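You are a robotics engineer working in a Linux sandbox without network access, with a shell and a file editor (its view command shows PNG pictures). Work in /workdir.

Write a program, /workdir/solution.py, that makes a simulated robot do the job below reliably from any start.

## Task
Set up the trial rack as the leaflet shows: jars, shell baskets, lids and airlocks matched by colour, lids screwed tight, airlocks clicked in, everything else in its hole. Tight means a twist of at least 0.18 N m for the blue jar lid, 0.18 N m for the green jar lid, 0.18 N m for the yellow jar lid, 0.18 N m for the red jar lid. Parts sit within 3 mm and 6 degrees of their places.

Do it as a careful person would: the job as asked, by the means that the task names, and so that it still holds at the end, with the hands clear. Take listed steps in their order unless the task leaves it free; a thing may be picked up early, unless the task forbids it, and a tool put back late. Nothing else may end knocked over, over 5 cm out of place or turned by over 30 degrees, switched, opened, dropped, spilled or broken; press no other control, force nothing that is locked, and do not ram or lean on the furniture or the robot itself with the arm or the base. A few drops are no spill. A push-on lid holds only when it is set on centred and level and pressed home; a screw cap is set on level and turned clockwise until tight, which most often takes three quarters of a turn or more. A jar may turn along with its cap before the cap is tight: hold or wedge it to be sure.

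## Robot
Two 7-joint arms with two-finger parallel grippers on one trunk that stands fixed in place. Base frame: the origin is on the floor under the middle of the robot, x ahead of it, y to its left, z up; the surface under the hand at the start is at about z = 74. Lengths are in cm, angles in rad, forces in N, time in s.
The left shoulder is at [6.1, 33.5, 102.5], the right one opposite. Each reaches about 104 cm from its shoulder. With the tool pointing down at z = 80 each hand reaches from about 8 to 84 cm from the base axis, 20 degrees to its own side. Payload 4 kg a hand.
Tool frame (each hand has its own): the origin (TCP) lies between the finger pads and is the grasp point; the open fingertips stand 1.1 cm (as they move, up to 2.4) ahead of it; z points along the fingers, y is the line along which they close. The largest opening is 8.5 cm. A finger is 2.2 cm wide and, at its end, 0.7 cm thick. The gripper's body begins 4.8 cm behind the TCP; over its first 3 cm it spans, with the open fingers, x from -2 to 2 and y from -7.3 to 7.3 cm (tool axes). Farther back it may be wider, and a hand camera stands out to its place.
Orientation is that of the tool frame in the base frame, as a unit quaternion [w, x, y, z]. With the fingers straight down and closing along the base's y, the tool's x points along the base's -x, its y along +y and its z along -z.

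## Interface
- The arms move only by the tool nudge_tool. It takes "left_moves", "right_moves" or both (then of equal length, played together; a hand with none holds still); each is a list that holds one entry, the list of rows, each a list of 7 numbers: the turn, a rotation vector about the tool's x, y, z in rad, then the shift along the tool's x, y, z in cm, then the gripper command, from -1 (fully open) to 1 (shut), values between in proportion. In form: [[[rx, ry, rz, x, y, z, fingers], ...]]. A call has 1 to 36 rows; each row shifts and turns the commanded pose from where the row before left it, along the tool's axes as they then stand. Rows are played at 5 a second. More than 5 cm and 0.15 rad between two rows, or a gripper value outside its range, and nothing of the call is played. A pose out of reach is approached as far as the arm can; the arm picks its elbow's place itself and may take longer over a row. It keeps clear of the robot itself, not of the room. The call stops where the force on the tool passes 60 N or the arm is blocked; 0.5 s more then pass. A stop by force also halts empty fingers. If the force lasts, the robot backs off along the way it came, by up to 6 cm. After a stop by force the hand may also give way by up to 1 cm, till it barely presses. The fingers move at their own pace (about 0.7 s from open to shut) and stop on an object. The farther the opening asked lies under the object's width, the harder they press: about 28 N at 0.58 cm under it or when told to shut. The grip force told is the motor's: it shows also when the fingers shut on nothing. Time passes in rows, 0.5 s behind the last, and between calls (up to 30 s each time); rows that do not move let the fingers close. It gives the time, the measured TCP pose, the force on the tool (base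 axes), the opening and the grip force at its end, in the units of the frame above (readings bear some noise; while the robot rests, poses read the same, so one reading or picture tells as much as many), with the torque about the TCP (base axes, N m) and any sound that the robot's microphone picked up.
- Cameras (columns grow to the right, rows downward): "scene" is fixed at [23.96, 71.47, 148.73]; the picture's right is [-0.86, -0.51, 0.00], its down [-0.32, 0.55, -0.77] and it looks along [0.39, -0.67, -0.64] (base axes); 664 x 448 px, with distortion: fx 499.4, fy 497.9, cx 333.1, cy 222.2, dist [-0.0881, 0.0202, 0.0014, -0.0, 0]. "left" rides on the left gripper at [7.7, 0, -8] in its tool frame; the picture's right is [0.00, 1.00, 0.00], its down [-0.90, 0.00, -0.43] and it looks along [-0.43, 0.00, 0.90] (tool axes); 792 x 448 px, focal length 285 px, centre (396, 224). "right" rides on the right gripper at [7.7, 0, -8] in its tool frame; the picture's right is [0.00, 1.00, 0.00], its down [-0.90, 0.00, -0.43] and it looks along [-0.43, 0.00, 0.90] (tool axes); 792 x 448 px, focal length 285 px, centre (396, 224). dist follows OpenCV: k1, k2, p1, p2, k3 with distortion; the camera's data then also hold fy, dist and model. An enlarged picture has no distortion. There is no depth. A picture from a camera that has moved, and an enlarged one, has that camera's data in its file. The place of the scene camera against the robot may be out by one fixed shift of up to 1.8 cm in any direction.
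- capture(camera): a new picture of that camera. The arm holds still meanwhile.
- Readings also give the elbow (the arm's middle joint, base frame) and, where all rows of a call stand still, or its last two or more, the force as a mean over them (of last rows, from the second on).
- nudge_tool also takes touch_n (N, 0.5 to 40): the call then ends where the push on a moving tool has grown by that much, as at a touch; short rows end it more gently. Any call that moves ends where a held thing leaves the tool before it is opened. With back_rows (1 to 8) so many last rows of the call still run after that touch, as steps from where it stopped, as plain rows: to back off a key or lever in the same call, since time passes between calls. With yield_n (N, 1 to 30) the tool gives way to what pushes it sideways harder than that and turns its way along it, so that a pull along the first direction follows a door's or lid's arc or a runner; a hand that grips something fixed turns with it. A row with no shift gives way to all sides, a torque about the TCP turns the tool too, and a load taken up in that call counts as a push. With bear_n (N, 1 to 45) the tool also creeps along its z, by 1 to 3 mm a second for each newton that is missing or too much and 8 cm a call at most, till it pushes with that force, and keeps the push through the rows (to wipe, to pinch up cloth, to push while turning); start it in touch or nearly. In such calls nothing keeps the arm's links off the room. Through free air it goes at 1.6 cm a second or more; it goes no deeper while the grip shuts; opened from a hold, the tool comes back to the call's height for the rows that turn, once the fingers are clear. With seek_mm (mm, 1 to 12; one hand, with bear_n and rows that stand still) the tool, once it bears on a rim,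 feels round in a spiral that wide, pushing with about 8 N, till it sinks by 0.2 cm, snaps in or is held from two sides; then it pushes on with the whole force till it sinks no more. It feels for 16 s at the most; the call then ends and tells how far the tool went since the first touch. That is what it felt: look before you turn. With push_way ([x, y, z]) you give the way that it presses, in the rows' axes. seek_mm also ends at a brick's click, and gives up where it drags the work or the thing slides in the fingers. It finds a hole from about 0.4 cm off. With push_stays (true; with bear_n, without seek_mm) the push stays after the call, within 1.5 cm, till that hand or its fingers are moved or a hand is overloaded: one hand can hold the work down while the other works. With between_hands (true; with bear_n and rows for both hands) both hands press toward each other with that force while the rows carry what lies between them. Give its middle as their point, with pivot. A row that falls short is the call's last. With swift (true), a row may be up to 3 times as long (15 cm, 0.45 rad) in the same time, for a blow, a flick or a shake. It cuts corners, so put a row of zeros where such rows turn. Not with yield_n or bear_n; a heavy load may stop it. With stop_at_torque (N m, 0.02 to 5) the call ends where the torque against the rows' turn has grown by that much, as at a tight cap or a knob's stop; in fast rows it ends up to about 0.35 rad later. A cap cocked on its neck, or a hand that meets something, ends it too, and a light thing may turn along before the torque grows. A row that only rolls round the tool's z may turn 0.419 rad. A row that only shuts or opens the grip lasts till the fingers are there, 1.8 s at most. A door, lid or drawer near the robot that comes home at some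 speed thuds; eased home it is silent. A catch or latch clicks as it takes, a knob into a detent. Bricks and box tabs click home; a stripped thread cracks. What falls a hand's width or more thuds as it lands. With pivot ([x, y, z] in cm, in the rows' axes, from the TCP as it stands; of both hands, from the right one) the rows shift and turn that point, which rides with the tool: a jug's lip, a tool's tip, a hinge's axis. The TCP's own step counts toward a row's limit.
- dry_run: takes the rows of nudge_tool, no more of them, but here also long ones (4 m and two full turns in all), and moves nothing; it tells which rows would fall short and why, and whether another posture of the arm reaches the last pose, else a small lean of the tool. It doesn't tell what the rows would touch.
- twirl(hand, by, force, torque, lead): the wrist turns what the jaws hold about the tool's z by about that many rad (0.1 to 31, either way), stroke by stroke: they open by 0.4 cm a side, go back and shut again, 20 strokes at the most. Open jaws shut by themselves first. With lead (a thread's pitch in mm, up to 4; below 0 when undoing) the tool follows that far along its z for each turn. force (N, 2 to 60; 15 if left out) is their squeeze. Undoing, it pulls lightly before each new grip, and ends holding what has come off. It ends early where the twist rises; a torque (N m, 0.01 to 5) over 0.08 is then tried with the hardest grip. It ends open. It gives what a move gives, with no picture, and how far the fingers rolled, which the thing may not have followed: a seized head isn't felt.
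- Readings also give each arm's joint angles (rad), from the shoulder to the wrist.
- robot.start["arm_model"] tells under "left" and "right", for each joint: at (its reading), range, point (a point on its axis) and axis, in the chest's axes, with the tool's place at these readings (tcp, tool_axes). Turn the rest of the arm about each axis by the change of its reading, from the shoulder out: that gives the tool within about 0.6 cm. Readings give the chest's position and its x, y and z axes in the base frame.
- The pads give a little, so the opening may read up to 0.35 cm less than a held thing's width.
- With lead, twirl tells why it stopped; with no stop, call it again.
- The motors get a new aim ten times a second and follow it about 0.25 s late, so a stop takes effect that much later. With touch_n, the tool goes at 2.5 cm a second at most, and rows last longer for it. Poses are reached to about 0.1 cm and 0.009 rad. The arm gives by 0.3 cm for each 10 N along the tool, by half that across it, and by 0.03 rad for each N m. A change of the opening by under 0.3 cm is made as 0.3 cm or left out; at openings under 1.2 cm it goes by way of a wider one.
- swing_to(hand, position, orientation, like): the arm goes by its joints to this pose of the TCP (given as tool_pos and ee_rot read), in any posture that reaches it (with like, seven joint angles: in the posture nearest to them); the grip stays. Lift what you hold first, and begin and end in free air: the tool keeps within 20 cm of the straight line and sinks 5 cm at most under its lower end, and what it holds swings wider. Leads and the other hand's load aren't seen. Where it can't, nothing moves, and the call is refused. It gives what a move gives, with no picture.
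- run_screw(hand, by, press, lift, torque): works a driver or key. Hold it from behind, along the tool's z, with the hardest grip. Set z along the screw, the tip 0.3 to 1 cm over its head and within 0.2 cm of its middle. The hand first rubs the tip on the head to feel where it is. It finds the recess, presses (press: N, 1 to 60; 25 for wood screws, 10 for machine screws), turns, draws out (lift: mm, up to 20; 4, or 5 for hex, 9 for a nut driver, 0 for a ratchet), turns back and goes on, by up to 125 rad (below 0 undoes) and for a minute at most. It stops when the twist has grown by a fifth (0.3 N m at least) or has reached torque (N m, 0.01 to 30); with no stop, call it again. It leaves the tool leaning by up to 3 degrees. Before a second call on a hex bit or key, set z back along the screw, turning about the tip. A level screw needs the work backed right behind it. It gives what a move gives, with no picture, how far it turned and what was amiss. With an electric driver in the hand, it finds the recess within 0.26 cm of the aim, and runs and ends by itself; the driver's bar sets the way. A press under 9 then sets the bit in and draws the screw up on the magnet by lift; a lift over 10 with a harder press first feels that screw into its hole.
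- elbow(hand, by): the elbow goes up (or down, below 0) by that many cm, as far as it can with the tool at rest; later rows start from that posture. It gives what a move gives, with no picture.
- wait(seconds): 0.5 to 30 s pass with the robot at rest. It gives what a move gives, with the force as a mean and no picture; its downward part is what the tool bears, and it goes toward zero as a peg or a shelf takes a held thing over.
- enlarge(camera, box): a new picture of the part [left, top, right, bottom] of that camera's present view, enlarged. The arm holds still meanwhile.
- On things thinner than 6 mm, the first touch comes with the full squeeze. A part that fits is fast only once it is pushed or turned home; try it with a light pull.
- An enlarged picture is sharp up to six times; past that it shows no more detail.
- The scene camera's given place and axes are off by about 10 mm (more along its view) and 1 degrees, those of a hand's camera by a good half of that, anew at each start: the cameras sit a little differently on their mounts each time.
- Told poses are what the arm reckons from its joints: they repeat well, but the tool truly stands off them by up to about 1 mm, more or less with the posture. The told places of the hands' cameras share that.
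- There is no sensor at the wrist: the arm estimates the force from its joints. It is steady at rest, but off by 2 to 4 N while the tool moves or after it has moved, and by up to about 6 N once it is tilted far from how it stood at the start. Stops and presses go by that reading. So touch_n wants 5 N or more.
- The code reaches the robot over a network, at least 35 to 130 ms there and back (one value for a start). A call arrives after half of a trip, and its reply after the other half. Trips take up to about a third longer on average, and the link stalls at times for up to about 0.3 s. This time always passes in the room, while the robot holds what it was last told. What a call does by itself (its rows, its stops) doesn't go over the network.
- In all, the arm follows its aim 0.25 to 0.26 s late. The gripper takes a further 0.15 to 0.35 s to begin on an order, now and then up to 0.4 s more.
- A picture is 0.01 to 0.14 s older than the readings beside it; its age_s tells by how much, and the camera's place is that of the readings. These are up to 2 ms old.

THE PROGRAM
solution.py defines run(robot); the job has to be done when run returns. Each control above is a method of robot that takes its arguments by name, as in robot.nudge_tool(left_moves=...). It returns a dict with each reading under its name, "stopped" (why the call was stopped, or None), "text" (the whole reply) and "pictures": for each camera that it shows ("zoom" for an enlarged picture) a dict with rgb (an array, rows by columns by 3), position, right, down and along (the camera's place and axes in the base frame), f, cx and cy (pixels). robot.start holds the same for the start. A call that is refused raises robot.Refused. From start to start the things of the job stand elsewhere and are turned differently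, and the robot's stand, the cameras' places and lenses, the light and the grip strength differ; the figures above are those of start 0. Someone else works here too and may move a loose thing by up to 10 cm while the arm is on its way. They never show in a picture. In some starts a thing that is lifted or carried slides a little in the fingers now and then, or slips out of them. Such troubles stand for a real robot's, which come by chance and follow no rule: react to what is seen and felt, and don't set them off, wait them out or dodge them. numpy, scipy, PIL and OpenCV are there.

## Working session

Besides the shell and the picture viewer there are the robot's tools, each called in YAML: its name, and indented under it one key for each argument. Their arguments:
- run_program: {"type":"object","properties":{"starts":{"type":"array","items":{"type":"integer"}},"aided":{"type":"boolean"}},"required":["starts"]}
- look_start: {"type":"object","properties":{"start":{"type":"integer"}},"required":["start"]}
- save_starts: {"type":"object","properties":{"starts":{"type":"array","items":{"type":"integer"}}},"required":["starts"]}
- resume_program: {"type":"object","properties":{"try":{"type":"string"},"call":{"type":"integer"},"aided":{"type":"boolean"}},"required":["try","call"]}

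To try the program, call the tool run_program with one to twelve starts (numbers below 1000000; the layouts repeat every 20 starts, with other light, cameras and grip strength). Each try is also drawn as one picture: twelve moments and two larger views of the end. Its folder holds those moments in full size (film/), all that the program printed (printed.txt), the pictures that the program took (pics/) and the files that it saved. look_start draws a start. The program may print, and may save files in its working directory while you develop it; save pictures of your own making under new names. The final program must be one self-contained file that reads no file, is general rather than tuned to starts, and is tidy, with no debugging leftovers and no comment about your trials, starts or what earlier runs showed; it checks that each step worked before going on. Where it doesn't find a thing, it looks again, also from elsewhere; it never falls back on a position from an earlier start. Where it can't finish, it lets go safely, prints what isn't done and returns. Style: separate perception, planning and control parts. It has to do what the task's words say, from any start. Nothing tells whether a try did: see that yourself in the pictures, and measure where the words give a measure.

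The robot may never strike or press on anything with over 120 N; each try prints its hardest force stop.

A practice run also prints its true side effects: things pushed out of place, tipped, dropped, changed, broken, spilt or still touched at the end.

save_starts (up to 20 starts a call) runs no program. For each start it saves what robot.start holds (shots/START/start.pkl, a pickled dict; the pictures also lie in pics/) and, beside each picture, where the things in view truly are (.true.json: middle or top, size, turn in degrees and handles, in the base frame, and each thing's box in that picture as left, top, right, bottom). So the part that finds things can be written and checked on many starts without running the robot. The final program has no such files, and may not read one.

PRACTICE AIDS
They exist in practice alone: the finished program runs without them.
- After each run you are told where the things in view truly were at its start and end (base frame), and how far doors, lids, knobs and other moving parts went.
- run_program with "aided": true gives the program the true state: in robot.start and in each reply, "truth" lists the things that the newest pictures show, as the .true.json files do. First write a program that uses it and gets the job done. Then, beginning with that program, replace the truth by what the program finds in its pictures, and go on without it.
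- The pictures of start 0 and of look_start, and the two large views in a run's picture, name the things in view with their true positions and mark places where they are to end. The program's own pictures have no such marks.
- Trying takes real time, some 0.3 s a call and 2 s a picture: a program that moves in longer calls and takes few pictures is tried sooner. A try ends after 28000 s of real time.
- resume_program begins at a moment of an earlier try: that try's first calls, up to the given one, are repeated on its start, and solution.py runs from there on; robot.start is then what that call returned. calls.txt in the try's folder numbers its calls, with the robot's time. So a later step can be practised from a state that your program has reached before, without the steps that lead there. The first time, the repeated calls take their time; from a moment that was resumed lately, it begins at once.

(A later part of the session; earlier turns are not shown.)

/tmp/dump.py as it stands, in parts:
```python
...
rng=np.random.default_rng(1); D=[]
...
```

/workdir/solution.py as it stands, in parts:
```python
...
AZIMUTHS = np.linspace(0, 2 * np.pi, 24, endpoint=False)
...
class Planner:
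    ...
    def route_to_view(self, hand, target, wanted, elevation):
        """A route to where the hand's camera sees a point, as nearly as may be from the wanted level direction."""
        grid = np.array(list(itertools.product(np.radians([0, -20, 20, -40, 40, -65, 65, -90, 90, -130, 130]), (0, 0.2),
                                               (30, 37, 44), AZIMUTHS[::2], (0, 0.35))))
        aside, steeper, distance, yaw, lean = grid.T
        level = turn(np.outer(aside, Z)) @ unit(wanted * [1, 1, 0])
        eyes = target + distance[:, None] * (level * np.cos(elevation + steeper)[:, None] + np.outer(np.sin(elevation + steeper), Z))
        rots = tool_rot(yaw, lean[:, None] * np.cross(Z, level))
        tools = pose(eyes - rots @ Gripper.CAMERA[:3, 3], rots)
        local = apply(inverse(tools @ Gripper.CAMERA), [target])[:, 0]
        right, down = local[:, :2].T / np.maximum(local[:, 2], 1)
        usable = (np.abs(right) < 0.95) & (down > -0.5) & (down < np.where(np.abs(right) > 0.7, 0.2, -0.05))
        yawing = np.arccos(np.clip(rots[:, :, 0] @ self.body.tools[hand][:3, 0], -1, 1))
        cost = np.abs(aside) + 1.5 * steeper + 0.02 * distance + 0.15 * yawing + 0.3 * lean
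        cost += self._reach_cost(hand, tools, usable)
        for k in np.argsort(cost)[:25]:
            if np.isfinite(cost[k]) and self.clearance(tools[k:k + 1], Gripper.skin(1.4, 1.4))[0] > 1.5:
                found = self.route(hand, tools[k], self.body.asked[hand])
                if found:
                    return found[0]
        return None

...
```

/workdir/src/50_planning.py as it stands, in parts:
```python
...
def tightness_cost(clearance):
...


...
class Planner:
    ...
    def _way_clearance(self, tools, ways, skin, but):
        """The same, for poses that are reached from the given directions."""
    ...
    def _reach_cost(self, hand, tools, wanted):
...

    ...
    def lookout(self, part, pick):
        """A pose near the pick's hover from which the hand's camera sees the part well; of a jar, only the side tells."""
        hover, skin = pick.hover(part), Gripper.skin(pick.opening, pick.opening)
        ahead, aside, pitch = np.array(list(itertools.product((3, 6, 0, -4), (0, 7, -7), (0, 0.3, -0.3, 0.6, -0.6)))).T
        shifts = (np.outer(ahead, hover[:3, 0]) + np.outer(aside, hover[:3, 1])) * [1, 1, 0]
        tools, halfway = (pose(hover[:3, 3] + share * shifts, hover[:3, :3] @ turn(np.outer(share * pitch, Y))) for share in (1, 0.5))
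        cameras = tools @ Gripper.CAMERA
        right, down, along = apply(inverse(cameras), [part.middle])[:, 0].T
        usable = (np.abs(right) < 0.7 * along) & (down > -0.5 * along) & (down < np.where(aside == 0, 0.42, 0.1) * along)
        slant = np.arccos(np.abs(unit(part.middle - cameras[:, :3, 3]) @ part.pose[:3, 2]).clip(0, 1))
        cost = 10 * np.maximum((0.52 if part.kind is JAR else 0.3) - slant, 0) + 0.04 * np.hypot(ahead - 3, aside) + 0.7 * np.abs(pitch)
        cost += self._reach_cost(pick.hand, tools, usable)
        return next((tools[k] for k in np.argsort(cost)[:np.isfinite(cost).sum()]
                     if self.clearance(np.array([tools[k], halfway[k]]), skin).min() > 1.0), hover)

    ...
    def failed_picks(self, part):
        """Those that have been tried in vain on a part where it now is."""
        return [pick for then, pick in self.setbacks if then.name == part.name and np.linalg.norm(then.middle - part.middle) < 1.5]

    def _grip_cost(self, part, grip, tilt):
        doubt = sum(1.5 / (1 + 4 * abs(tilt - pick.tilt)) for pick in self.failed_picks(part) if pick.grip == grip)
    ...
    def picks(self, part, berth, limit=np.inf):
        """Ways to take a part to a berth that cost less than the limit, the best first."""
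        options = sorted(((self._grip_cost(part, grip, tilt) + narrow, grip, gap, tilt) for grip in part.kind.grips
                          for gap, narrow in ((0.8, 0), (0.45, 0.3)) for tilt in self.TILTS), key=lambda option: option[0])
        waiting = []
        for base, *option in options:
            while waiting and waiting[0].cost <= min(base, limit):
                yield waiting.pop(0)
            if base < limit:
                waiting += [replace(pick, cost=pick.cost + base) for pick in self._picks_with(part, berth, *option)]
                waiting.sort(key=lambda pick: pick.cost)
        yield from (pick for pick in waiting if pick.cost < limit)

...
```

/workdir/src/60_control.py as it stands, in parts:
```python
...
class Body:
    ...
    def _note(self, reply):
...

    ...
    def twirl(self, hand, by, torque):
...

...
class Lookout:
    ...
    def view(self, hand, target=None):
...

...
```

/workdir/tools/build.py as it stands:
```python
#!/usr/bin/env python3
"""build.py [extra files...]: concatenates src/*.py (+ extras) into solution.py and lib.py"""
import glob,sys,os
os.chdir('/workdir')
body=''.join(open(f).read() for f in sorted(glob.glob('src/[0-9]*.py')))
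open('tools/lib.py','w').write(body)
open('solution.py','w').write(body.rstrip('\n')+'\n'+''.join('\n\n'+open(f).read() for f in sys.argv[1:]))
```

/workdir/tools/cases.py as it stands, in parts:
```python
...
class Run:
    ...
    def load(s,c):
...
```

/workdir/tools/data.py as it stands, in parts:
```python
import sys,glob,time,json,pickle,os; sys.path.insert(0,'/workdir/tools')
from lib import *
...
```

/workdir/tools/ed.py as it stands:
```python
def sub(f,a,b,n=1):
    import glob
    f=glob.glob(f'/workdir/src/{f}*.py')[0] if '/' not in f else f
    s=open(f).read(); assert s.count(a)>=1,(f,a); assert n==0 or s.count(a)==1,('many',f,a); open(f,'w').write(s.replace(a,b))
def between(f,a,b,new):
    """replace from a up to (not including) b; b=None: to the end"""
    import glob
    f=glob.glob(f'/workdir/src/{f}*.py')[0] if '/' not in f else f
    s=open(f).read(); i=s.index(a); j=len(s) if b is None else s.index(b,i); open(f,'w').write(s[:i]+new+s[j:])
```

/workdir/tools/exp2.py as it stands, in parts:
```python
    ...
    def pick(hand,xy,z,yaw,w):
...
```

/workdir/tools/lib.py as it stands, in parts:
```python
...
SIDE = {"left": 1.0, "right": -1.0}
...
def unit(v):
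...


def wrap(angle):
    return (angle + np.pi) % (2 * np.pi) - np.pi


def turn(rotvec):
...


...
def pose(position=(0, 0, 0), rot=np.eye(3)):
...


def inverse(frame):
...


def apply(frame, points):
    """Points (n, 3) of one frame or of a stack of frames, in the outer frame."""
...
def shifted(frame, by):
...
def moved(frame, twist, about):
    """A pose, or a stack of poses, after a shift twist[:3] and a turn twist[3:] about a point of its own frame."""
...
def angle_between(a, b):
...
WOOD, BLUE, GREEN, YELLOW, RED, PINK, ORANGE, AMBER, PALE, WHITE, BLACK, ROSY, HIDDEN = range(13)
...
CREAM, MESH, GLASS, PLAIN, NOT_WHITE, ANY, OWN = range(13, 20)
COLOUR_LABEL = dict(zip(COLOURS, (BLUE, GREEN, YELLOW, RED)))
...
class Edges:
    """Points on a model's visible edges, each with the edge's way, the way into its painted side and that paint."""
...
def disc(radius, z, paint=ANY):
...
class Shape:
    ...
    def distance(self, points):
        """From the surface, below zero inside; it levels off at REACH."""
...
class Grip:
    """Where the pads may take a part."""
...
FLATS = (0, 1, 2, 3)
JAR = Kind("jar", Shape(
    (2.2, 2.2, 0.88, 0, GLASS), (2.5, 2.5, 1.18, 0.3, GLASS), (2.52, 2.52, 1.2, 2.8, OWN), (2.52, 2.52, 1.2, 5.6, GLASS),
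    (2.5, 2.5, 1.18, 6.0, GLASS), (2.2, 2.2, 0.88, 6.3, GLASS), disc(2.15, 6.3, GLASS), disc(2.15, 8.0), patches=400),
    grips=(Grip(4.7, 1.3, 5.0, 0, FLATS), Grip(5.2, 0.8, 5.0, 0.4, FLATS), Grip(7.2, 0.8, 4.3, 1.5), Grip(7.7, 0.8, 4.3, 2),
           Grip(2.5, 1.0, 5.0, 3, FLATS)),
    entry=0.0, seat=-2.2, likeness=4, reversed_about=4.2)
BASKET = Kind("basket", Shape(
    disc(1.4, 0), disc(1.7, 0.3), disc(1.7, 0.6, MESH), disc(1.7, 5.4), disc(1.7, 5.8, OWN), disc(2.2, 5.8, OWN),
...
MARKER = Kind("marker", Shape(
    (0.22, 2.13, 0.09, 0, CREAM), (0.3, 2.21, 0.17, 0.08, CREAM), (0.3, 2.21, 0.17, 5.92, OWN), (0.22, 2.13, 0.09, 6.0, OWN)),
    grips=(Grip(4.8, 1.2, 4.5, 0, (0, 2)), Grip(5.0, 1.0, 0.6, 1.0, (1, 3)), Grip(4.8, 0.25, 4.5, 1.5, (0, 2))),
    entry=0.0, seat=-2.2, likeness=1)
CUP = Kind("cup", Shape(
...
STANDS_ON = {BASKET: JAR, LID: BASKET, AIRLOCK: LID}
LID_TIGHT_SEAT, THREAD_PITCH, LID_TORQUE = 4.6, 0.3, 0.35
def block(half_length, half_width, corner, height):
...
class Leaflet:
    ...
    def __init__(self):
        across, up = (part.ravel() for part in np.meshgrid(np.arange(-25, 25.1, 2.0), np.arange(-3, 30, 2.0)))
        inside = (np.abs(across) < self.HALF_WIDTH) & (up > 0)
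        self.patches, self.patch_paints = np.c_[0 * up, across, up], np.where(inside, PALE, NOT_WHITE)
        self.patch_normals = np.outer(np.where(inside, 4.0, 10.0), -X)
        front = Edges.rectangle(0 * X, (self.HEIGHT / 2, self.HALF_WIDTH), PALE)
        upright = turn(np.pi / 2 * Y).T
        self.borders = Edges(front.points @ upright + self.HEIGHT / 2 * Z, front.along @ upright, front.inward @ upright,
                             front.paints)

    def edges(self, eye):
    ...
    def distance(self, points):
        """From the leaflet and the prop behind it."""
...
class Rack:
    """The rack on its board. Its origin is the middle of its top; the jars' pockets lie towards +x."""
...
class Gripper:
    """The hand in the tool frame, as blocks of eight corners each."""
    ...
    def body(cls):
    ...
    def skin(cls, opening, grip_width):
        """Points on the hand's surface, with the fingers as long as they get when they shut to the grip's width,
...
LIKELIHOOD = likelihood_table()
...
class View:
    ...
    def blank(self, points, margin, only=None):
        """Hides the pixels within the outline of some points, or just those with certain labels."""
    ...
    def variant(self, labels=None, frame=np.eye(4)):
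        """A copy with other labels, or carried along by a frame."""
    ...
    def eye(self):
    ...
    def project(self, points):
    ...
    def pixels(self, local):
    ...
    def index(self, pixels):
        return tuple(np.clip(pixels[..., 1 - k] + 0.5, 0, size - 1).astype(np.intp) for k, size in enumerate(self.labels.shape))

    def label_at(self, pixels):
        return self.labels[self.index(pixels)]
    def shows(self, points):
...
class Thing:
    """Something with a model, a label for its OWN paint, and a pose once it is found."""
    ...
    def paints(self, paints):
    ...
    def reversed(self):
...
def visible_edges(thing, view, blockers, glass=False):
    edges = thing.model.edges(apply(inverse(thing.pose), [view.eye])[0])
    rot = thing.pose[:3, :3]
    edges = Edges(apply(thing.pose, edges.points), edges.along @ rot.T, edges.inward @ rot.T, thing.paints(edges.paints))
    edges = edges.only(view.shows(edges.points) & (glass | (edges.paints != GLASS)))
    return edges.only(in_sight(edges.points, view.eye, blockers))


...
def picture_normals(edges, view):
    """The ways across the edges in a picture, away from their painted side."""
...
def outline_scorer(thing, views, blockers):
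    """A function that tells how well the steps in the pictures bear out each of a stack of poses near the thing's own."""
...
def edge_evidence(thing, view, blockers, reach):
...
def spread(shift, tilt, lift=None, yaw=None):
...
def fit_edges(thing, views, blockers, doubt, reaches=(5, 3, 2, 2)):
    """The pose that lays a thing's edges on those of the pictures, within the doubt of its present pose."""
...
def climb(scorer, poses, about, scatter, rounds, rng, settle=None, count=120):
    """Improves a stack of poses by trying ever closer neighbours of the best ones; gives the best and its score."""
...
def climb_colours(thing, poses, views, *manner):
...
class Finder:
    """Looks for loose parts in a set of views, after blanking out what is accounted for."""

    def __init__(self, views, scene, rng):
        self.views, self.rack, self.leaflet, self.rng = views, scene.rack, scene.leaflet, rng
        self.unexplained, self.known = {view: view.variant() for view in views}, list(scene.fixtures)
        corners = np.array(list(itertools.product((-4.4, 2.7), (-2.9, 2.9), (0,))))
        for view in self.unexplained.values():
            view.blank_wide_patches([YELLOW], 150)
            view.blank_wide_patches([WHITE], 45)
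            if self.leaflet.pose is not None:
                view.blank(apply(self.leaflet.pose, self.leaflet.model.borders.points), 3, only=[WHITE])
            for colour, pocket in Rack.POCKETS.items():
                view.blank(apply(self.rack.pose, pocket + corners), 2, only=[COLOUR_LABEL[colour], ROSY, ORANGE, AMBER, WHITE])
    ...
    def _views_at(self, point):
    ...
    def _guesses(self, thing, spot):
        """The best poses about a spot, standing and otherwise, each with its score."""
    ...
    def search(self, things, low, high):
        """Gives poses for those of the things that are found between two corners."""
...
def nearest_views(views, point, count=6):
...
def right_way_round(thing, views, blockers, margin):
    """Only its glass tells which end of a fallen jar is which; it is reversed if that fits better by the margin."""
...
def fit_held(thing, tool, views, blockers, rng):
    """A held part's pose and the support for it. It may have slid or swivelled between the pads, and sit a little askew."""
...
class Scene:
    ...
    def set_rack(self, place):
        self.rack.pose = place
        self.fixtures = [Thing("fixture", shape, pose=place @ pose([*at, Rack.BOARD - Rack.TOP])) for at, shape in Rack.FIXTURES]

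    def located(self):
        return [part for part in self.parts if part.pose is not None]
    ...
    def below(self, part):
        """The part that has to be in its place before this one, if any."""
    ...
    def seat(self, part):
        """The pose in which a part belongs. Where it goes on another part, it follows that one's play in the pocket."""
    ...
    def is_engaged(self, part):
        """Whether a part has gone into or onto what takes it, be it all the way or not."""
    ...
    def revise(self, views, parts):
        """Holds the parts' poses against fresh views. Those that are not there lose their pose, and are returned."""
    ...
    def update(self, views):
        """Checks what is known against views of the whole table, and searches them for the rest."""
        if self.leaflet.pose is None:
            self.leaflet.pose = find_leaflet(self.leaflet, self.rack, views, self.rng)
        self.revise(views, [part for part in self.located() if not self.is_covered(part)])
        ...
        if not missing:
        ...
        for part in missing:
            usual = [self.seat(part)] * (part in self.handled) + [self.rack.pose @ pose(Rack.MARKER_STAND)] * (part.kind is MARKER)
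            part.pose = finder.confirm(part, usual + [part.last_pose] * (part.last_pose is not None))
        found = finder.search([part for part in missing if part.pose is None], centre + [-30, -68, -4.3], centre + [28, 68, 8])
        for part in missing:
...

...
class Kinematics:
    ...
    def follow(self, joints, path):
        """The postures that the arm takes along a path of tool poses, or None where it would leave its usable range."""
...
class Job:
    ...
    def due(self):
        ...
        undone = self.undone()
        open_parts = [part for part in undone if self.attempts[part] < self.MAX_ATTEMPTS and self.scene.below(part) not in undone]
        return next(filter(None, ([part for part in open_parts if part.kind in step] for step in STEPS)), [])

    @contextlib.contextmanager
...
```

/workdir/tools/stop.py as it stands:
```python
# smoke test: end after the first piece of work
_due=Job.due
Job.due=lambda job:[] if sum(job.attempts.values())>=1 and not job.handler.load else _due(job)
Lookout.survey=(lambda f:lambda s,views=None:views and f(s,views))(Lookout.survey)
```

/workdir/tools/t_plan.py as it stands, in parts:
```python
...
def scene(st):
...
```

```bash
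cd /workdir; cp -r src /tmp/src_before_tidy; cat > /tmp/e2.py <<'EOF'
import glob
R={}
def r(f,n,text,to=None): R[(f,n)]=(text.strip('\n'),to or n)
r('20',37,'''
            points = middle + out * abs(out[:2] @ half) + np.outer(places, along)
            sides.append(Edges(points, np.tile(along, (len(places), 1)),''')
r('20',114,'''
        to_inside, to_outside = ndimage.distance_transform_edt(1 - inside), ndimage.distance_transform_edt(inside)
        return self.CELL * (to_inside - to_outside + inside)''')
r('20',137,'''
                    sharp = np.sum(self.normals[face] * self.normals[other], 1) < 0.5
                    crease = (way > 0) & (sharp | (ring in self.lines))''')
r('20',187,'''
    (2.2, 2.2, 0.88, 0, GLASS), (2.5, 2.5, 1.18, 0.3, GLASS), (2.52, 2.52, 1.2, 2.8, OWN),
    (2.52, 2.52, 1.2, 5.6, GLASS), (2.5, 2.5, 1.18, 6.0, GLASS), (2.2, 2.2, 0.88, 6.3, GLASS),
    disc(2.15, 6.3, GLASS), disc(2.15, 8.0), patches=400),
    grips=(Grip(4.7, 1.3, 5.0, 0, FLATS), Grip(5.2, 0.8, 5.0, 0.4, FLATS), Grip(7.2, 0.8, 4.3, 1.5),
           Grip(7.7, 0.8, 4.3, 2), Grip(2.5, 1.0, 5.0, 3, FLATS)),''',190)
r('20',215,'''
    (0.22, 2.13, 0.09, 0, CREAM), (0.3, 2.21, 0.17, 0.08, CREAM), (0.3, 2.21, 0.17, 5.92, OWN),
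    (0.22, 2.13, 0.09, 6.0, OWN)),''')
r('20',245,'''
        self.borders = Edges(front.points @ upright + self.HEIGHT / 2 * Z, front.along @ upright,
                             front.inward @ upright, front.paints)''',246)
r('20',297,'''
        low, high = cls.BOARD_CORNERS[:, :2]
        on_board = np.all((points[..., :2] > low) & (points[..., :2] < high), -1)''')
r('30',40,'''
                                (BLUE, BLACK, 0.2), (GREEN, BLACK, 0), (RED, BLACK, 0), (BLACK, PALE, 0.2),
                                (YELLOW, AMBER, 0.5), (AMBER, YELLOW, 0.3), (AMBER, WOOD, -0.25), (ORANGE, WOOD, -0.5),
                                (PALE, WOOD, -0.5), (PALE, WHITE, 1), (WHITE, PALE, 0)):''',41)
r('30',58,'''
    """A picture of a hand's camera, with that camera's told pose, the tool's, and hulls around the robot's parts."""''')
r('30',89,'''
        mask = cv2.fillConvexPoly(np.zeros_like(self.labels), outline, 1)
        mask = cv2.polylines(mask, [outline], True, 1, 2 * margin) > 0''')
r('30',119,'''
        return tuple(np.clip(pixels[..., 1 - k] + 0.5, 0, size - 1).astype(np.intp)
                     for k, size in enumerate(self.labels.shape))''')
r('30',202,'''
    edges = Edges(apply(thing.pose, edges.points), edges.along @ rot.T, edges.inward @ rot.T,
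                  thing.paints(edges.paints))''')
r('30',221,'''
    at = view.project(edges.points)
    along, inward = (view.project(edges.points + 0.01 * unit(way)) - at for way in (edges.along, edges.inward))''')
r('30',227,'''
    """A function that tells how well the steps in the pictures bear out each of some poses near the thing's own."""''')
r('30',233,'''
            at = view.project(apply(poses @ inverse(thing.pose), edges.points))
            across = 2 * picture_normals(edges, view)''')
r('30',254,'''
    strips = [cv2.remap(view.rgb, grid + k * side, None, cv2.INTER_CUBIC) for k in (-1, 0, 1)]
    colours = np.mean(strips, axis=0, dtype=np.float32)''')
r('30',322,'''
    grid = combinations(np.arange(35, 86, 1.2), np.arange(-36, 37, 2.0), np.arange(-0.6, 0.61, 0.1))''')
r('30',340,'''
    parts = [other for other in blockers if other.kind]
    place, evidence = fit_edges(rack, [view], parts, spread(0.15, 0.002), (6, 4, 3, 2))''')
r('30',362,'''
                lever = np.cross(rot.T, rack.middle - camera[:3, 3]).T
                link[:, first:first + 6] = -np.block([[rot, lever], [0 * rot, rot]])''')
r('30',396,'''
                printed = [COLOUR_LABEL[colour], ROSY, ORANGE, AMBER, WHITE]
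                view.blank(apply(self.rack.pose, pocket + corners), 2, only=printed)''')
r('30',415,'''
            matching = (LIKELIHOOD[label] > 0.4)[view.labels].astype(np.uint8)
            patches = cv2.morphologyEx(matching, cv2.MORPH_OPEN, np.ones((2, 2)))''')
r('30',418,'''
        agreement = np.where(hits >= min(2, len(self.views)), hits / (hits + 1.5 * misses + 1), 0)
        return ndimage.gaussian_filter(agreement, 0.7)''')
r('30',443,'''
        views = self._views_at(thing.middle)
        variants = [thing.at(climb_colours(thing, thing.pose[None], views, scatter, 4, self.rng, settle, 80)[0])]
        if thing.kind.reversed_about:
            variants = [each for each in (variants[0], variants[0].reversed()) if each.pose[2, 2] > -0.45]
            views = nearest_views(self.views, variants[0].middle)
        return [each.at(fit_edges(each, nearest_views(self.views, each.middle), self.known, spread(0.5, 0.15))[0])
                for each in variants]'''.replace("            views = nearest_views(self.views, variants[0].middle)\n",""),445)
r('30',448,'''
        """Support for a pose by edges and colours, and the thing at that pose once it is fitted."""''')
r('30',453,'''
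        likely = np.interp(angle_between(place[:3, 2], Z), *zip(*self.TILT_ODDS))
        credible = evidence.support > 0.68 and merit > 0.45
        return merit * likely * credible, right_way_round(thing.at(place), views, self.known, 1.0)''',454)
r('30',457,'''
        guesses = [guess for thing in things for guess in self._guesses(thing, spot)]
        guesses.sort(key=lambda guess: -guess[0])''')
r('30',501,'''
    showing = [view for view in views if view.shows(point)]
    return sorted(showing, key=lambda view: np.linalg.norm(view.eye - point))[:count]''')
r('30',522,'''
        at = view.project(edges.points)
        inner, outer = (view.rgb[view.index(at + offset * across)] + 4.0 for offset in (-0.3, 0.1))''')
r('30',542,'''
            doubt = spread(0.3, 0.0005, 0.04, 0.15)
            level, level_evidence = fit_edges(thing.at(level), views, blockers, doubt, (3, 2, 2))''')
r('30',549,'''
    """A held part's pose and the support for it. It may have slid or swivelled between the pads, and sit askew."""
    back, askew = inverse(tool), thing.kind.askew
    slip, play = np.array([1, 0, 1, 0, 0.25, 0]), np.array([0, 0.03, 0, askew, 0, askew])''',550)
r('30',553,'''
    link = np.eye(6)
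    link[:3, 3:] = np.cross(np.eye(3), thing.middle - apply(thing.pose, [pivot])[0]).T''')
r('30',555,'''
    tries = moved(thing.pose, rng.normal(size=(500, 6)) * 0.9 * slip, pivot)
    coloured, _ = climb_colours(thing, tries, views, 0.4 * slip, 5, rng)''')
r('30',559,'''
        scorer = outline_scorer(thing.at(guess), views, blockers)
        outlined, _ = climb(scorer, tries, pivot, 0.2 * slip + 1.5 * play, 4, rng, count=500)''')
r('30',563,'''
        seen = [edge_evidence(thing.at(place), view, blockers, 2) for view in views]
        ends = [0 * Z, thing.model.height * Z]''')
r('30',586,'''
        self.fixtures = [Thing("fixture", shape, pose=place @ pose([*at, Rack.BOARD - Rack.TOP]))
                         for at, shape in Rack.FIXTURES]''')
r('30',596,'''
        kind = STANDS_ON.get(part.kind)
        return next((other for other in self.parts if other.kind is kind and other.colour == part.colour), None)''')
r('30',611,'''
        aside = np.linalg.norm(apply(local, [part.model.middle])[0, :2])
        in_line = aside < 0.3 and angle_between(local[:3, 2], Z) < 0.09''')
r('30',633,'''
        scorer = outline_scorer(part, views, others)
        outlined, _ = climb(scorer, tries, part.model.middle, 0.7 * doubt, 3, self.rng, count=300)''')
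r('30',650,'''
            outline_gone = evidence.expected > 30 and evidence.support < 0.5 and share < 0.7
            colour_gone = share < 0.3 and evidence.fitting < 50
            shift = np.linalg.norm(part.at(place).middle - part.middle)
            if outline_gone or colour_gone:''')
r('30',652,'''
            elif len(seen_in) > 2 and evidence.support > 0.75 and shift > 0.3:''')
r('30',671,'''
            usual = [self.seat(part)] * (part in self.handled)
            usual += [self.rack.pose @ pose(Rack.MARKER_STAND)] * (part.kind is MARKER)''')
r('30',673,'''
        elsewhere = [part for part in missing if part.pose is None]
        found = finder.search(elsewhere, centre + [-30, -68, -4.3], centre + [28, 68, 8])''')
r('40',39,'''
        forearm = np.linspace(points[:, 3], points[:, 5], 5, axis=1)
        return np.hstack([forearm, apply(tools, np.outer(np.arange(5), -7.5 * Z))])''')
r('50',54,'''
        """The tool's pose over the part, from which it comes down as steeply as the part between its pads allows."""''')
r('50',70,'''
    """A way to turn a lid: the tool's poses along one clockwise stroke. An upright tool leaves that to the wrist."""''')
r('50',89,'''
    TILTS = np.radians([0, *np.outer([10, 20, 30, 40, 50, 62, 75, 90, 105, 120, 135], [1, -1]).ravel()])''')
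r('50',106,'''
            local = apply(inverse(self.scene.leaflet.pose), points)
            room = np.minimum(room, self.scene.leaflet.model.distance(local) - 0.4)''')
r('50',124,'''
        """For each posture, the room that the arm has towards the other arm, and its wrist towards the trunk."""''')
r('50',169,'''
        tries = combinations(np.arange(0, 16, 2.0), np.arange(0, 0.9, 0.15))
        shifts, yaws = tries[np.argsort(tries @ [1, 15], kind="stable")].T
        tools = pose(tool[:3, 3] + np.outer(shifts, inward), turn(np.outer(SIDE[hand] * yaws, Z)) @ tool[:3, :3])''',170)
r('50',174,'''
        """A pose near the pick's hover from which the camera sees the part well; of a jar, only the side tells."""''')
r('50',178,'''
        tools, halfway = (shifted(hover @ pose(rot=turn(np.outer(share * pitch, Y))), share * shifts)
                          for share in (1, 0.5))''')
r('50',181,'''
        lowest = np.where(aside == 0, 0.42, 0.1)
        usable = (np.abs(right) < 0.7 * along) & (down > -0.5 * along) & (down < lowest * along)''')
r('50',183,'''
        cost = 10 * np.maximum((0.52 if part.kind is JAR else 0.3) - slant, 0)
        cost += 0.04 * np.hypot(ahead - 3, aside) + 0.7 * np.abs(pitch)''')
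r('50',194,'''
        slope = (elevation + steeper)[:, None]
        eyes = target + distance[:, None] * (level * np.cos(slope) + Z * np.sin(slope))''')
r('50',228,'''
        pad_room = part.model.distance(apply(frames[allowed], points))
        allowed[allowed] = np.all(pad_room > np.where(spare > 0, 0.18, -0.13), axis=1)''')
r('50',233,'''
        open_skin = Gripper.skin(opening, grip.width)
        take_cost[allowed] = tightness_cost(self._way_clearance(takes[allowed], ways[allowed], open_skin, part))''')
r('50',244,'''
            wanted = np.isfinite(take_cost) & np.isfinite(release_cost).any()
            taking = take_cost + self._reach_cost(hand, lifted, wanted)''')
r('50',256,'''
        return [pick for then, pick in self.setbacks
                if then.name == part.name and np.linalg.norm(then.middle - part.middle) < 1.5]''')
r('50',265,'''
                          for gap, narrow in ((0.8, 0), (0.45, 0.3)) for tilt in self.TILTS),
                         key=lambda option: option[0])''')
r('50',303,'''
        grid = combinations(np.arange(-16, 4.1, 2), np.arange(-36, 36.1, 2), [Rack.BOARD - Rack.TOP])''')
r('50',341,'''
        """The easiest move of one of the parts to its seat; else one that rests a part or its neighbour elsewhere."""''')
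r('50',369,'''
                arm = self.body.arms[screwing.pick.hand]
                if coming and arm.follow(coming[1], lid.pose @ screwing.stroke) is not None:''')
r('60',70,'''
        return self._note(self.robot.twirl(hand=hand, by=by, force=15, torque=torque, lead=10 * THREAD_PITCH))''')
r('60',85,'''
        axes = np.transpose([picture[way] for way in ("right", "down", "along")])
        told = pose(picture["position"], Rotation.from_matrix(axes).as_matrix())''')
r('60',109,'''
    ROUNDS = (((-12, 18, 5, 0), (-1, 19, 10, 15), (-3, 40, 25, 5),                         # about the rack
               (-18, 38, 60, -10), (-4, 28, 100, -25), (0, 20, 175, -10)),
              ((-20, 6, 20, 0), (-24, 28, 80, -5), (-12, 54, 70, 0),
               (4, 50, 40, 5), (8, 36, 150, -5), (2, 4, 90, 0)))''',110)
r('60',207,'''
        loose = [other for other in scene.located() if other is not part and not scene.is_engaged(other)]
        lost = scene.revise([view], [other for other in loose if np.linalg.norm(other.middle - part.middle) < 18])''',208)
r('60',268,'''
        views = [own.variant(own.all_labels), *others]
        place, support = fit_held(self.load.at(own.tool), own.tool, views, solids, self.scene.rng)''')
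r('60',384,'''
        """Turns the lid stroke by stroke with a leaning tool, till the twist rises, and at once so in the next one."""''')
r('70',24,'''
        open_parts = [part for part in undone
                      if self.attempts[part] < self.MAX_ATTEMPTS and self.scene.below(part) not in undone]''')
for f in sorted(glob.glob('/workdir/src/*.py')):
    p=f.split('/')[-1][:2]; L=open(f).read().split('\n')
    for (ff,n),(t,to) in sorted(R.items(),reverse=True):
        if ff==p: L[n-1:to]=t.split('\n')
    open(f,'w').write('\n'.join(L))
import sys; sys.path.insert(0,'/workdir/tools')
from ed import *
sub('00','''def wrap(angle):''','''def combinations(*choices):
    """A row for each way to take one value from each of the choices."""
    return np.array(list(itertools.product(*choices)))


def wrap(angle):''')
sub('30','''    """Looks for loose parts in a set of views, after blanking out what is accounted for."""
''','''    """Looks for loose parts in a set of views, after blanking out what is accounted for."""

    # How likely it is that a part rests at a tilt.
    TILT_ODDS = ((0, 1.15), (0.02, 1), (0.35, 1), (0.6, 0.6), (1.1, 0.6), (1.35, 1), (1.9, 1), (np.pi, 0.85))
''')
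EOF
python3 /tmp/e2.py; grep -n "itertools.product" src/*.py; awk 'length>120 {print substr(FILENAME,5,2)":"FNR": "$0}' src/*.py
```

```text
src/00_head.py:38:    return np.array(list(itertools.product(*choices)))
src/20_models.py:353:            shares = np.array(list(itertools.product(*(np.linspace(0, 1, count) for count in counts))))
src/30_perception.py:401:        corners = np.array(list(itertools.product((-4.4, 2.7), (-2.9, 2.9), (0,))))
src/50_planning.py:178:        ahead, aside, pitch = np.array(list(itertools.product((3, 6, 0, -4), (0, 7, -7), (0, 0.3, -0.3, 0.6, -0.6)))).T
src/50_planning.py:195:        grid = np.array(list(itertools.product(np.radians([0, -20, 20, -40, 40, -65, 65, -90, 90, -130, 130]), (0, 0.2),
src/60_control.py:98:        blocks.append(np.linspace(elbow, wrist, 6)[:, None] + np.array(list(itertools.product((-4.5, 4.5), repeat=3))))
```

```bash
cd /workdir; cat > /tmp/e3.py <<'EOF'
import sys; sys.path.insert(0,'/workdir/tools')
from ed import *
sub('20',"np.array(list(itertools.product(*(np.linspace(0, 1, count) for count in counts))))","combinations(*(np.linspace(0, 1, count) for count in counts))")
sub('30',"np.array(list(itertools.product((-4.4, 2.7), (-2.9, 2.9), (0,))))","combinations((-4.4, 2.7), (-2.9, 2.9), [0])")
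sub('50',"np.array(list(itertools.product((3, 6, 0, -4), (0, 7, -7), (0, 0.3, -0.3, 0.6, -0.6)))).T","combinations((3, 6, 0, -4), (0, 7, -7), (0, 0.3, -0.3, 0.6, -0.6)).T")
between('50',"        grid = np.array(list(itertools.product(np.radians([0, -20","        level = turn(","""        bearings = np.radians([0, -20, 20, -40, 40, -65, 65, -90, 90, -130, 130])
        aside, steeper, distance, yaw, lean = combinations(bearings, (0, 0.2), (30, 37, 44), AZIMUTHS[::2], (0, 0.35)).T
""")
sub('60',"np.array(list(itertools.product((-4.5, 4.5), repeat=3))))","combinations(*3 * [(-4.5, 4.5)]))")
EOF
python3 /tmp/e3.py; awk 'length>120 {print substr(FILENAME,5,2)":"FNR": "$0}' src/*.py; python3 tools/build.py; cat > /tmp/unused.py <<'EOF'
import ast,re,collections
s=open('/workdir/solution.py').read(); t=ast.parse(s)
names=collections.Counter(re.findall(r'[A-Za-z_]\w*',s))
for n in ast.walk(t):
    if isinstance(n,(ast.FunctionDef,ast.ClassDef)) and names[n.name]<2: print('def',n.name)
    if isinstance(n,ast.Name) and isinstance(n.ctx,ast.Store) and names[n.id]<2: print('name',n.id,n.lineno)
    if isinstance(n,ast.Attribute) and isinstance(n.ctx,ast.Store) and names[n.attr]<2: print('attr',n.attr,n.lineno)
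    if isinstance(n,ast.FunctionDef):
        loads={x.id for x in ast.walk(n) if isinstance(x,ast.Name) and isinstance(x.ctx,ast.Load)}
        for x in ast.walk(n):
            if isinstance(x,ast.Name) and isinstance(x.ctx,ast.Store) and x.id not in loads and x.id!='_': print('local',n.name,x.id,x.lineno)
        for a in n.args.args:
            if a.arg not in loads and a.arg not in('self','cls'): print('arg',n.name,a.arg)
EOF
python3 /tmp/unused.py; cd tools; cat t_smoke.py | head -30; time ./py t_smoke.py 2>&1 | tail -5; diff <(cat /tmp/src_before_tidy/30*.py) ../src/30_perception.py | grep -A12 "_views_at(thing.middle), scatter" | head -30
```

```text
def run
arg edges eye
arg edges eye
def __add__
import sys,pickle,os
os.chdir('/tmp')
src=open('/workdir/solution.py').read(); G={'__name__':'solution'}
import types; m=types.ModuleType('solution'); sys.modules['solution']=m; exec(compile(src,'solution.py','exec'),m.__dict__)
import numpy as np
s=pickle.load(open('/workdir/shots/74/start.pkl','rb'))
class R:
    start=s
    class Refused(Exception): pass
    def capture(self,camera): return dict(text='',pictures={camera:dict(s['pictures'][camera])})
    def enlarge(self,camera,box): return dict(text='',pictures={'zoom':dict(s['pictures'][camera])})
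r=m._Robot(R()) if hasattr(m,'_Robot') else R()
job=m.Job(r)
job.lookout.balances={h:np.ones(3,'f4') for h in m.HANDS}
for h in m.HANDS:
    v=job.lookout.view(h); v=job.lookout.view(h,np.array([50,0,75.])); print(v.tool[:3,3],s[h+'_tool_pos'])
job.scene.set_rack(m.pose([59,0,77.9]))
p=job.scene.parts[0]; p.pose=m.pose([50,-22,74.9]); job.handler.hand='right'
print([x.name for x in job.handler._last_look(p)])
p.pose=m.pose([50,-22,74.9]); mv=job.planner.next_move([p]); print(mv.pick.grip,mv.pick.tilt)
try:
    with job._trying(p,mv.pick): raise m.Mishap('x')
except m.Mishap: pass
mv=job.planner.next_move([p]); print(mv.pick.grip,mv.pick.tilt)
[ 48.83019467  23.70999993 105.53979569] [48.83, 23.71, 105.54]
[ 47.03018553 -27.26999997 103.07981549] [47.03, -27.27, 103.08]
['blue jar']
Grip(height=5.2, overlap=0.8, width=5.0, cost=0.4, quarters=(0, 1, 2, 3)) 0.0
Grip(height=4.7, overlap=1.3, width=5.0, cost=0, quarters=(0, 1, 2, 3)) 0.3490658503988659
<         thing = thing.at(climb_colours(thing, thing.pose[None], self._views_at(thing.middle), scatter, 4, self.rng, settle, 80)[0])
<         variants = [each for each in (thing, thing.reversed()) if each.pose[2, 2] > -0.45] if thing.kind.reversed_about else [thing]
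<         return [each.at(fit_edges(each, nearest_views(self.views, thing.middle), self.known, spread(0.5, 0.15))[0]) for each in variants]
---
>         views = self._views_at(thing.middle)
>         variants = [thing.at(climb_colours(thing, thing.pose[None], views, scatter, 4, self.rng, settle, 80)[0])]
>         if thing.kind.reversed_about:
>             variants = [each for each in (variants[0], variants[0].reversed()) if each.pose[2, 2] > -0.45]
>         return [each.at(fit_edges(each, nearest_views(self.views, each.middle), self.known, spread(0.5, 0.15))[0])
>                 for each in variants]
448c466
<         """Support for a pose by edges and colours, and the pose itself, stood exactly on the floor if that fits as well."""
---
real	4m0.526s
user	2m46.435s
sys	0m0.303s
```

```bash
cd /workdir; cat tools/t_plan.py | head -50; cat tools/py; nproc; uptime
```

```text
from data import *
cal=pickle.load(open('/tmp/cal.pkl','rb'))
class FB:
    def __init__(s,start):
        s.arms={h:Kinematics(h,start) for h in HANDS}; s.tools={}; s.joints={}; s.asked={h:1.4 for h in HANDS}
        for h in HANDS: s.park(h)
    def park(s,h):
        s.tools[h]=PARKS[h]; q,m=s.arms[h].solve(s.tools[h]); s.joints[h]=q[0]; assert m[0]>0
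    def go(s,h,path):
        q=s.arms[h].follow(s.joints[h],path); s.joints[h]=q[-1]; s.tools[h]=path[-1]
def scene(st):
    S=Scene(np.random.default_rng(0)); S.set_rack(cal[st][0]); S.leaflet.pose,P=pickle.load(open(f'/tmp/found{st}.pkl','rb'))
    for p in S.parts: p.pose=P[p.name]
    return S
def simulate(S,B,V=False):
    PL=Planner(S,B); msg=[]
    for step in STEPS:
        todo=[p for p in S.parts if p.kind in step and p.pose is not None and not S.is_seated(p)]; n=0
        while todo:
            for h in HANDS: B.park(h)
            t=time.time(); mv=PL.next_move(todo); n+=1
            if not mv or n>10:
                msg.append('NONE '+','.join(p.name for p in todo)); 
                for p in todo: p.pose=S.seat(p)
                break
            p,pick,berth=mv.part,mv.pick,mv.berth; h=pick.hand; t1=time.time()
            hov=pick.hover(p); lo=PL.lookout(p,pick); sl=np.degrees(np.arccos(abs(unit(p.middle-(lo@Gripper.CAMERA)[:3,3])@p.pose[:3,2])))
            if sl<(28 if p.kind is JAR else 17) or np.linalg.norm(lo-hov)>6.5 or np.linalg.norm(lo-hov)<.01: msg.append(f'  look {p.name} slant {sl:.0f} {(inverse(hov)@lo)[:3,3].round(0)} {rotvec_of((inverse(hov)@lo)[:3,:3])[1]:.1f}')
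            B.go(h,PL.route(h,lo,pick.opening)[0]); B.go(h,line(lo,hov)); B.go(h,line(hov,p.pose@pick.grasp))
            load=Load(p,inverse(pick.grasp),pick.grip); p.pose=None
            path=PL.route_to_berth(h,load,berth); B.go(h,path); t2=time.time()
            held=load.at(B.tools[h]); o=other_hand(h)
            w=B.tools[h][:3,1]*np.sign(B.tools[h][1,1]*SIDE[o]-.3*B.tools[h][0,1]+1e-9)
            view=PL.route_to_view(o,held.pose[:3,3],unit(w-0.3*X),0.7)
            tilt=np.degrees(np.arccos(np.clip(-pick.grasp[2,2],-1,1)))
            va=None
            if view is not None:
                e=(view[-1]@Gripper.CAMERA)[:3,3]-held.middle; va=(round(np.degrees(angle_between(e*[1,1,0],w*[1,1,0]))),round(np.linalg.norm(e)))
            line_=f'{p.name} {h[0]} c{pick.cost:.1f} tilt{tilt:.0f} g{p.kind.grips.index(pick.grip)} o{pick.opening} rows{len(path)} view{va} t{t1-t:.1f}/{t2-t1:.1f}/{time.time()-t2:.1f}'+('' if berth.lead_in else f' REST {berth.pose[:3,3].round(0)} {berth.pose[:3,2].round(1)}')
            if V or pick.cost>2.0 or not berth.lead_in or (view is None): msg.append(line_)
            if PL.route(h,PARKS[h],5) is None: msg.append('no park route '+p.name)
            p.pose=berth.pose
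            if berth.lead_in: todo.remove(p)
            if p.kind is LID and berth.lead_in:
                for h in HANDS: B.park(h)
                sc=next(PL.screwings(p),None)
                if sc is None or not sc.upright: msg.append(f'screw {p.name} '+('NONE' if sc is None else f'tilt {np.degrees(np.arccos(-sc.stroke[0][2,2])):.0f}'))
                p.pose=shifted(p.pose,-0.65*Z)
    return msg
if __name__=='__main__':
#!/bin/bash
PYTHONPATH=/workdir/tools:$PYTHONPATH exec python3 "$@"
2
 10:40:58 up  7:54,  0 users,  load average: 0.83, 0.54, 0.50
```

```bash
cd /workdir/tools; time ./py t_plan.py 20 23 2>&1 | tail -20 | cut -c1-200; cd ..; python3 tools/build.py tools/dev.py tools/stop.py
```

```text
20
    17s
23
    88s
    red airlock r c4.4 tilt90 g1 o4.6 rows34 view(0, 35) t6.8/0.4/0.1
    blue airlock r c5.2 tilt105 g1 o4.6 rows23 view(67, 46) t48.7/0.2/0.5 REST [ 47. -29.  76.] [-0. -1.  0.]
real	1m47.071s
user	1m14.381s
sys	0m1.638s
```

run_program:
  starts: [74]
  aided: true

```text
start 74: the program ran to its end; ended at 153 s after 57 calls; force stops 0; side effects: none; picture: runs/023_start74/film.png
truly, at the start (base frame, cm): blue trial jar middle [63.2, -22.1, 78.9], turned 19.0 degrees; blue shell basket middle [49.9, 39.3, 78.5], turned -5.0 degrees; green trial jar middle [63.0, 23.0, 78.9], turned -90.0 degrees; green shell basket middle [55.0, -31.0, 78.5], turned -90.0 degrees; yellow trial jar middle [63.0, 31.0, 78.9], turned -90.0 degrees; yellow shell basket middle [49.6, -23.7, 78.5], turned -68.0 degrees; red trial jar middle [65.8, -32.6, 78.9], turned 155.0 degrees; red shell basket middle [49.7, 30.5, 78.5], turned 145.0 degrees; small vinegar bottle middle [40.3, -19.7, 79.6], turned 117.0 degrees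; small pink funnel middle [37.3, -4.3, 77.8], turned 89.0 degrees; dosing cup middle [37.5, 4.4, 77.2], turned 135.0 degrees; batch marker middle [44.0, 4.0, 77.9], turned -90.0 degrees; blue jar lid middle [40.5, 32.8, 76.8], turned -136.0 degrees; blue airlock middle [67.6, -52.4, 75.4], turned -173.0 degrees; green jar lid middle [35.8, -29.0, 76.6], turned -95.0 degrees; green airlock middle [67.6, 42.6, 78.0], turned -99.0 degrees
truly, at the end (base frame, cm): blue trial jar middle [62.0, 12.7, 79.7], turned 0.0 degrees; blue shell basket middle [49.9, 39.3, 78.5], turned -5.0 degrees; green trial jar middle [63.0, 23.0, 78.9], turned -90.0 degrees; yellow trial jar middle [63.0, 31.0, 78.9], turned -90.0 degrees; yellow shell basket middle [49.6, -23.7, 78.5], turned -68.0 degrees; red trial jar middle [65.8, -32.6, 78.9], turned 155.0 degrees; red shell basket middle [49.7, 30.5, 78.5], turned 145.0 degrees; small vinegar bottle middle [40.3, -19.7, 79.6], turned 117.0 degrees; small pink funnel middle [37.3, -4.3, 77.8], turned 89.0 degrees; dosing cup middle [37.5, 4.4, 77.2], turned 135.0 degrees; batch marker middle [44.0, 4.0, 77.9], turned -90.0 degrees; blue jar lid middle [40.5, 32.8, 76.8], turned -136.0 degrees; blue airlock middle [67.6, -52.4, 75.4], turned -173.0 degrees; green jar lid middle [35.8, -29.0, 76.6], turned -95.0 degrees; green airlock middle [67.6, 42.6, 78.0], turned -99.0 degrees; yellow jar lid middle [46.0, -31.0, 76.8], turned -90.0 degrees
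Not done: green jar, yellow jar, red jar, blue basket, green basket, yellow basket, red basket, blue lid, green lid, yellow lid, red lid, blue airlock, green airlock, yellow airlock, red airlock, funnel, bottle, marker, cup.
```

```bash
cd /workdir; python3 tools/build.py; wc -l solution.py; tail -15 solution.py
```

```text
2219 solution.py
            except Mishap as mishap:
                print(f"Looking again: {mishap}.")
                self.handler.recover()
                self.lookout.survey()


def run(robot):
    job = Job(robot)
    try:
        job.work()
    except robot.Refused as refusal:
        print(f"Stopping, since a call was refused: {refusal}")
        job.handler.recover()
    undone = [part.name for part in job.undone()]
    print("Not done: " + ", ".join(undone) + "." if undone else "The trial rack is set up.")
```

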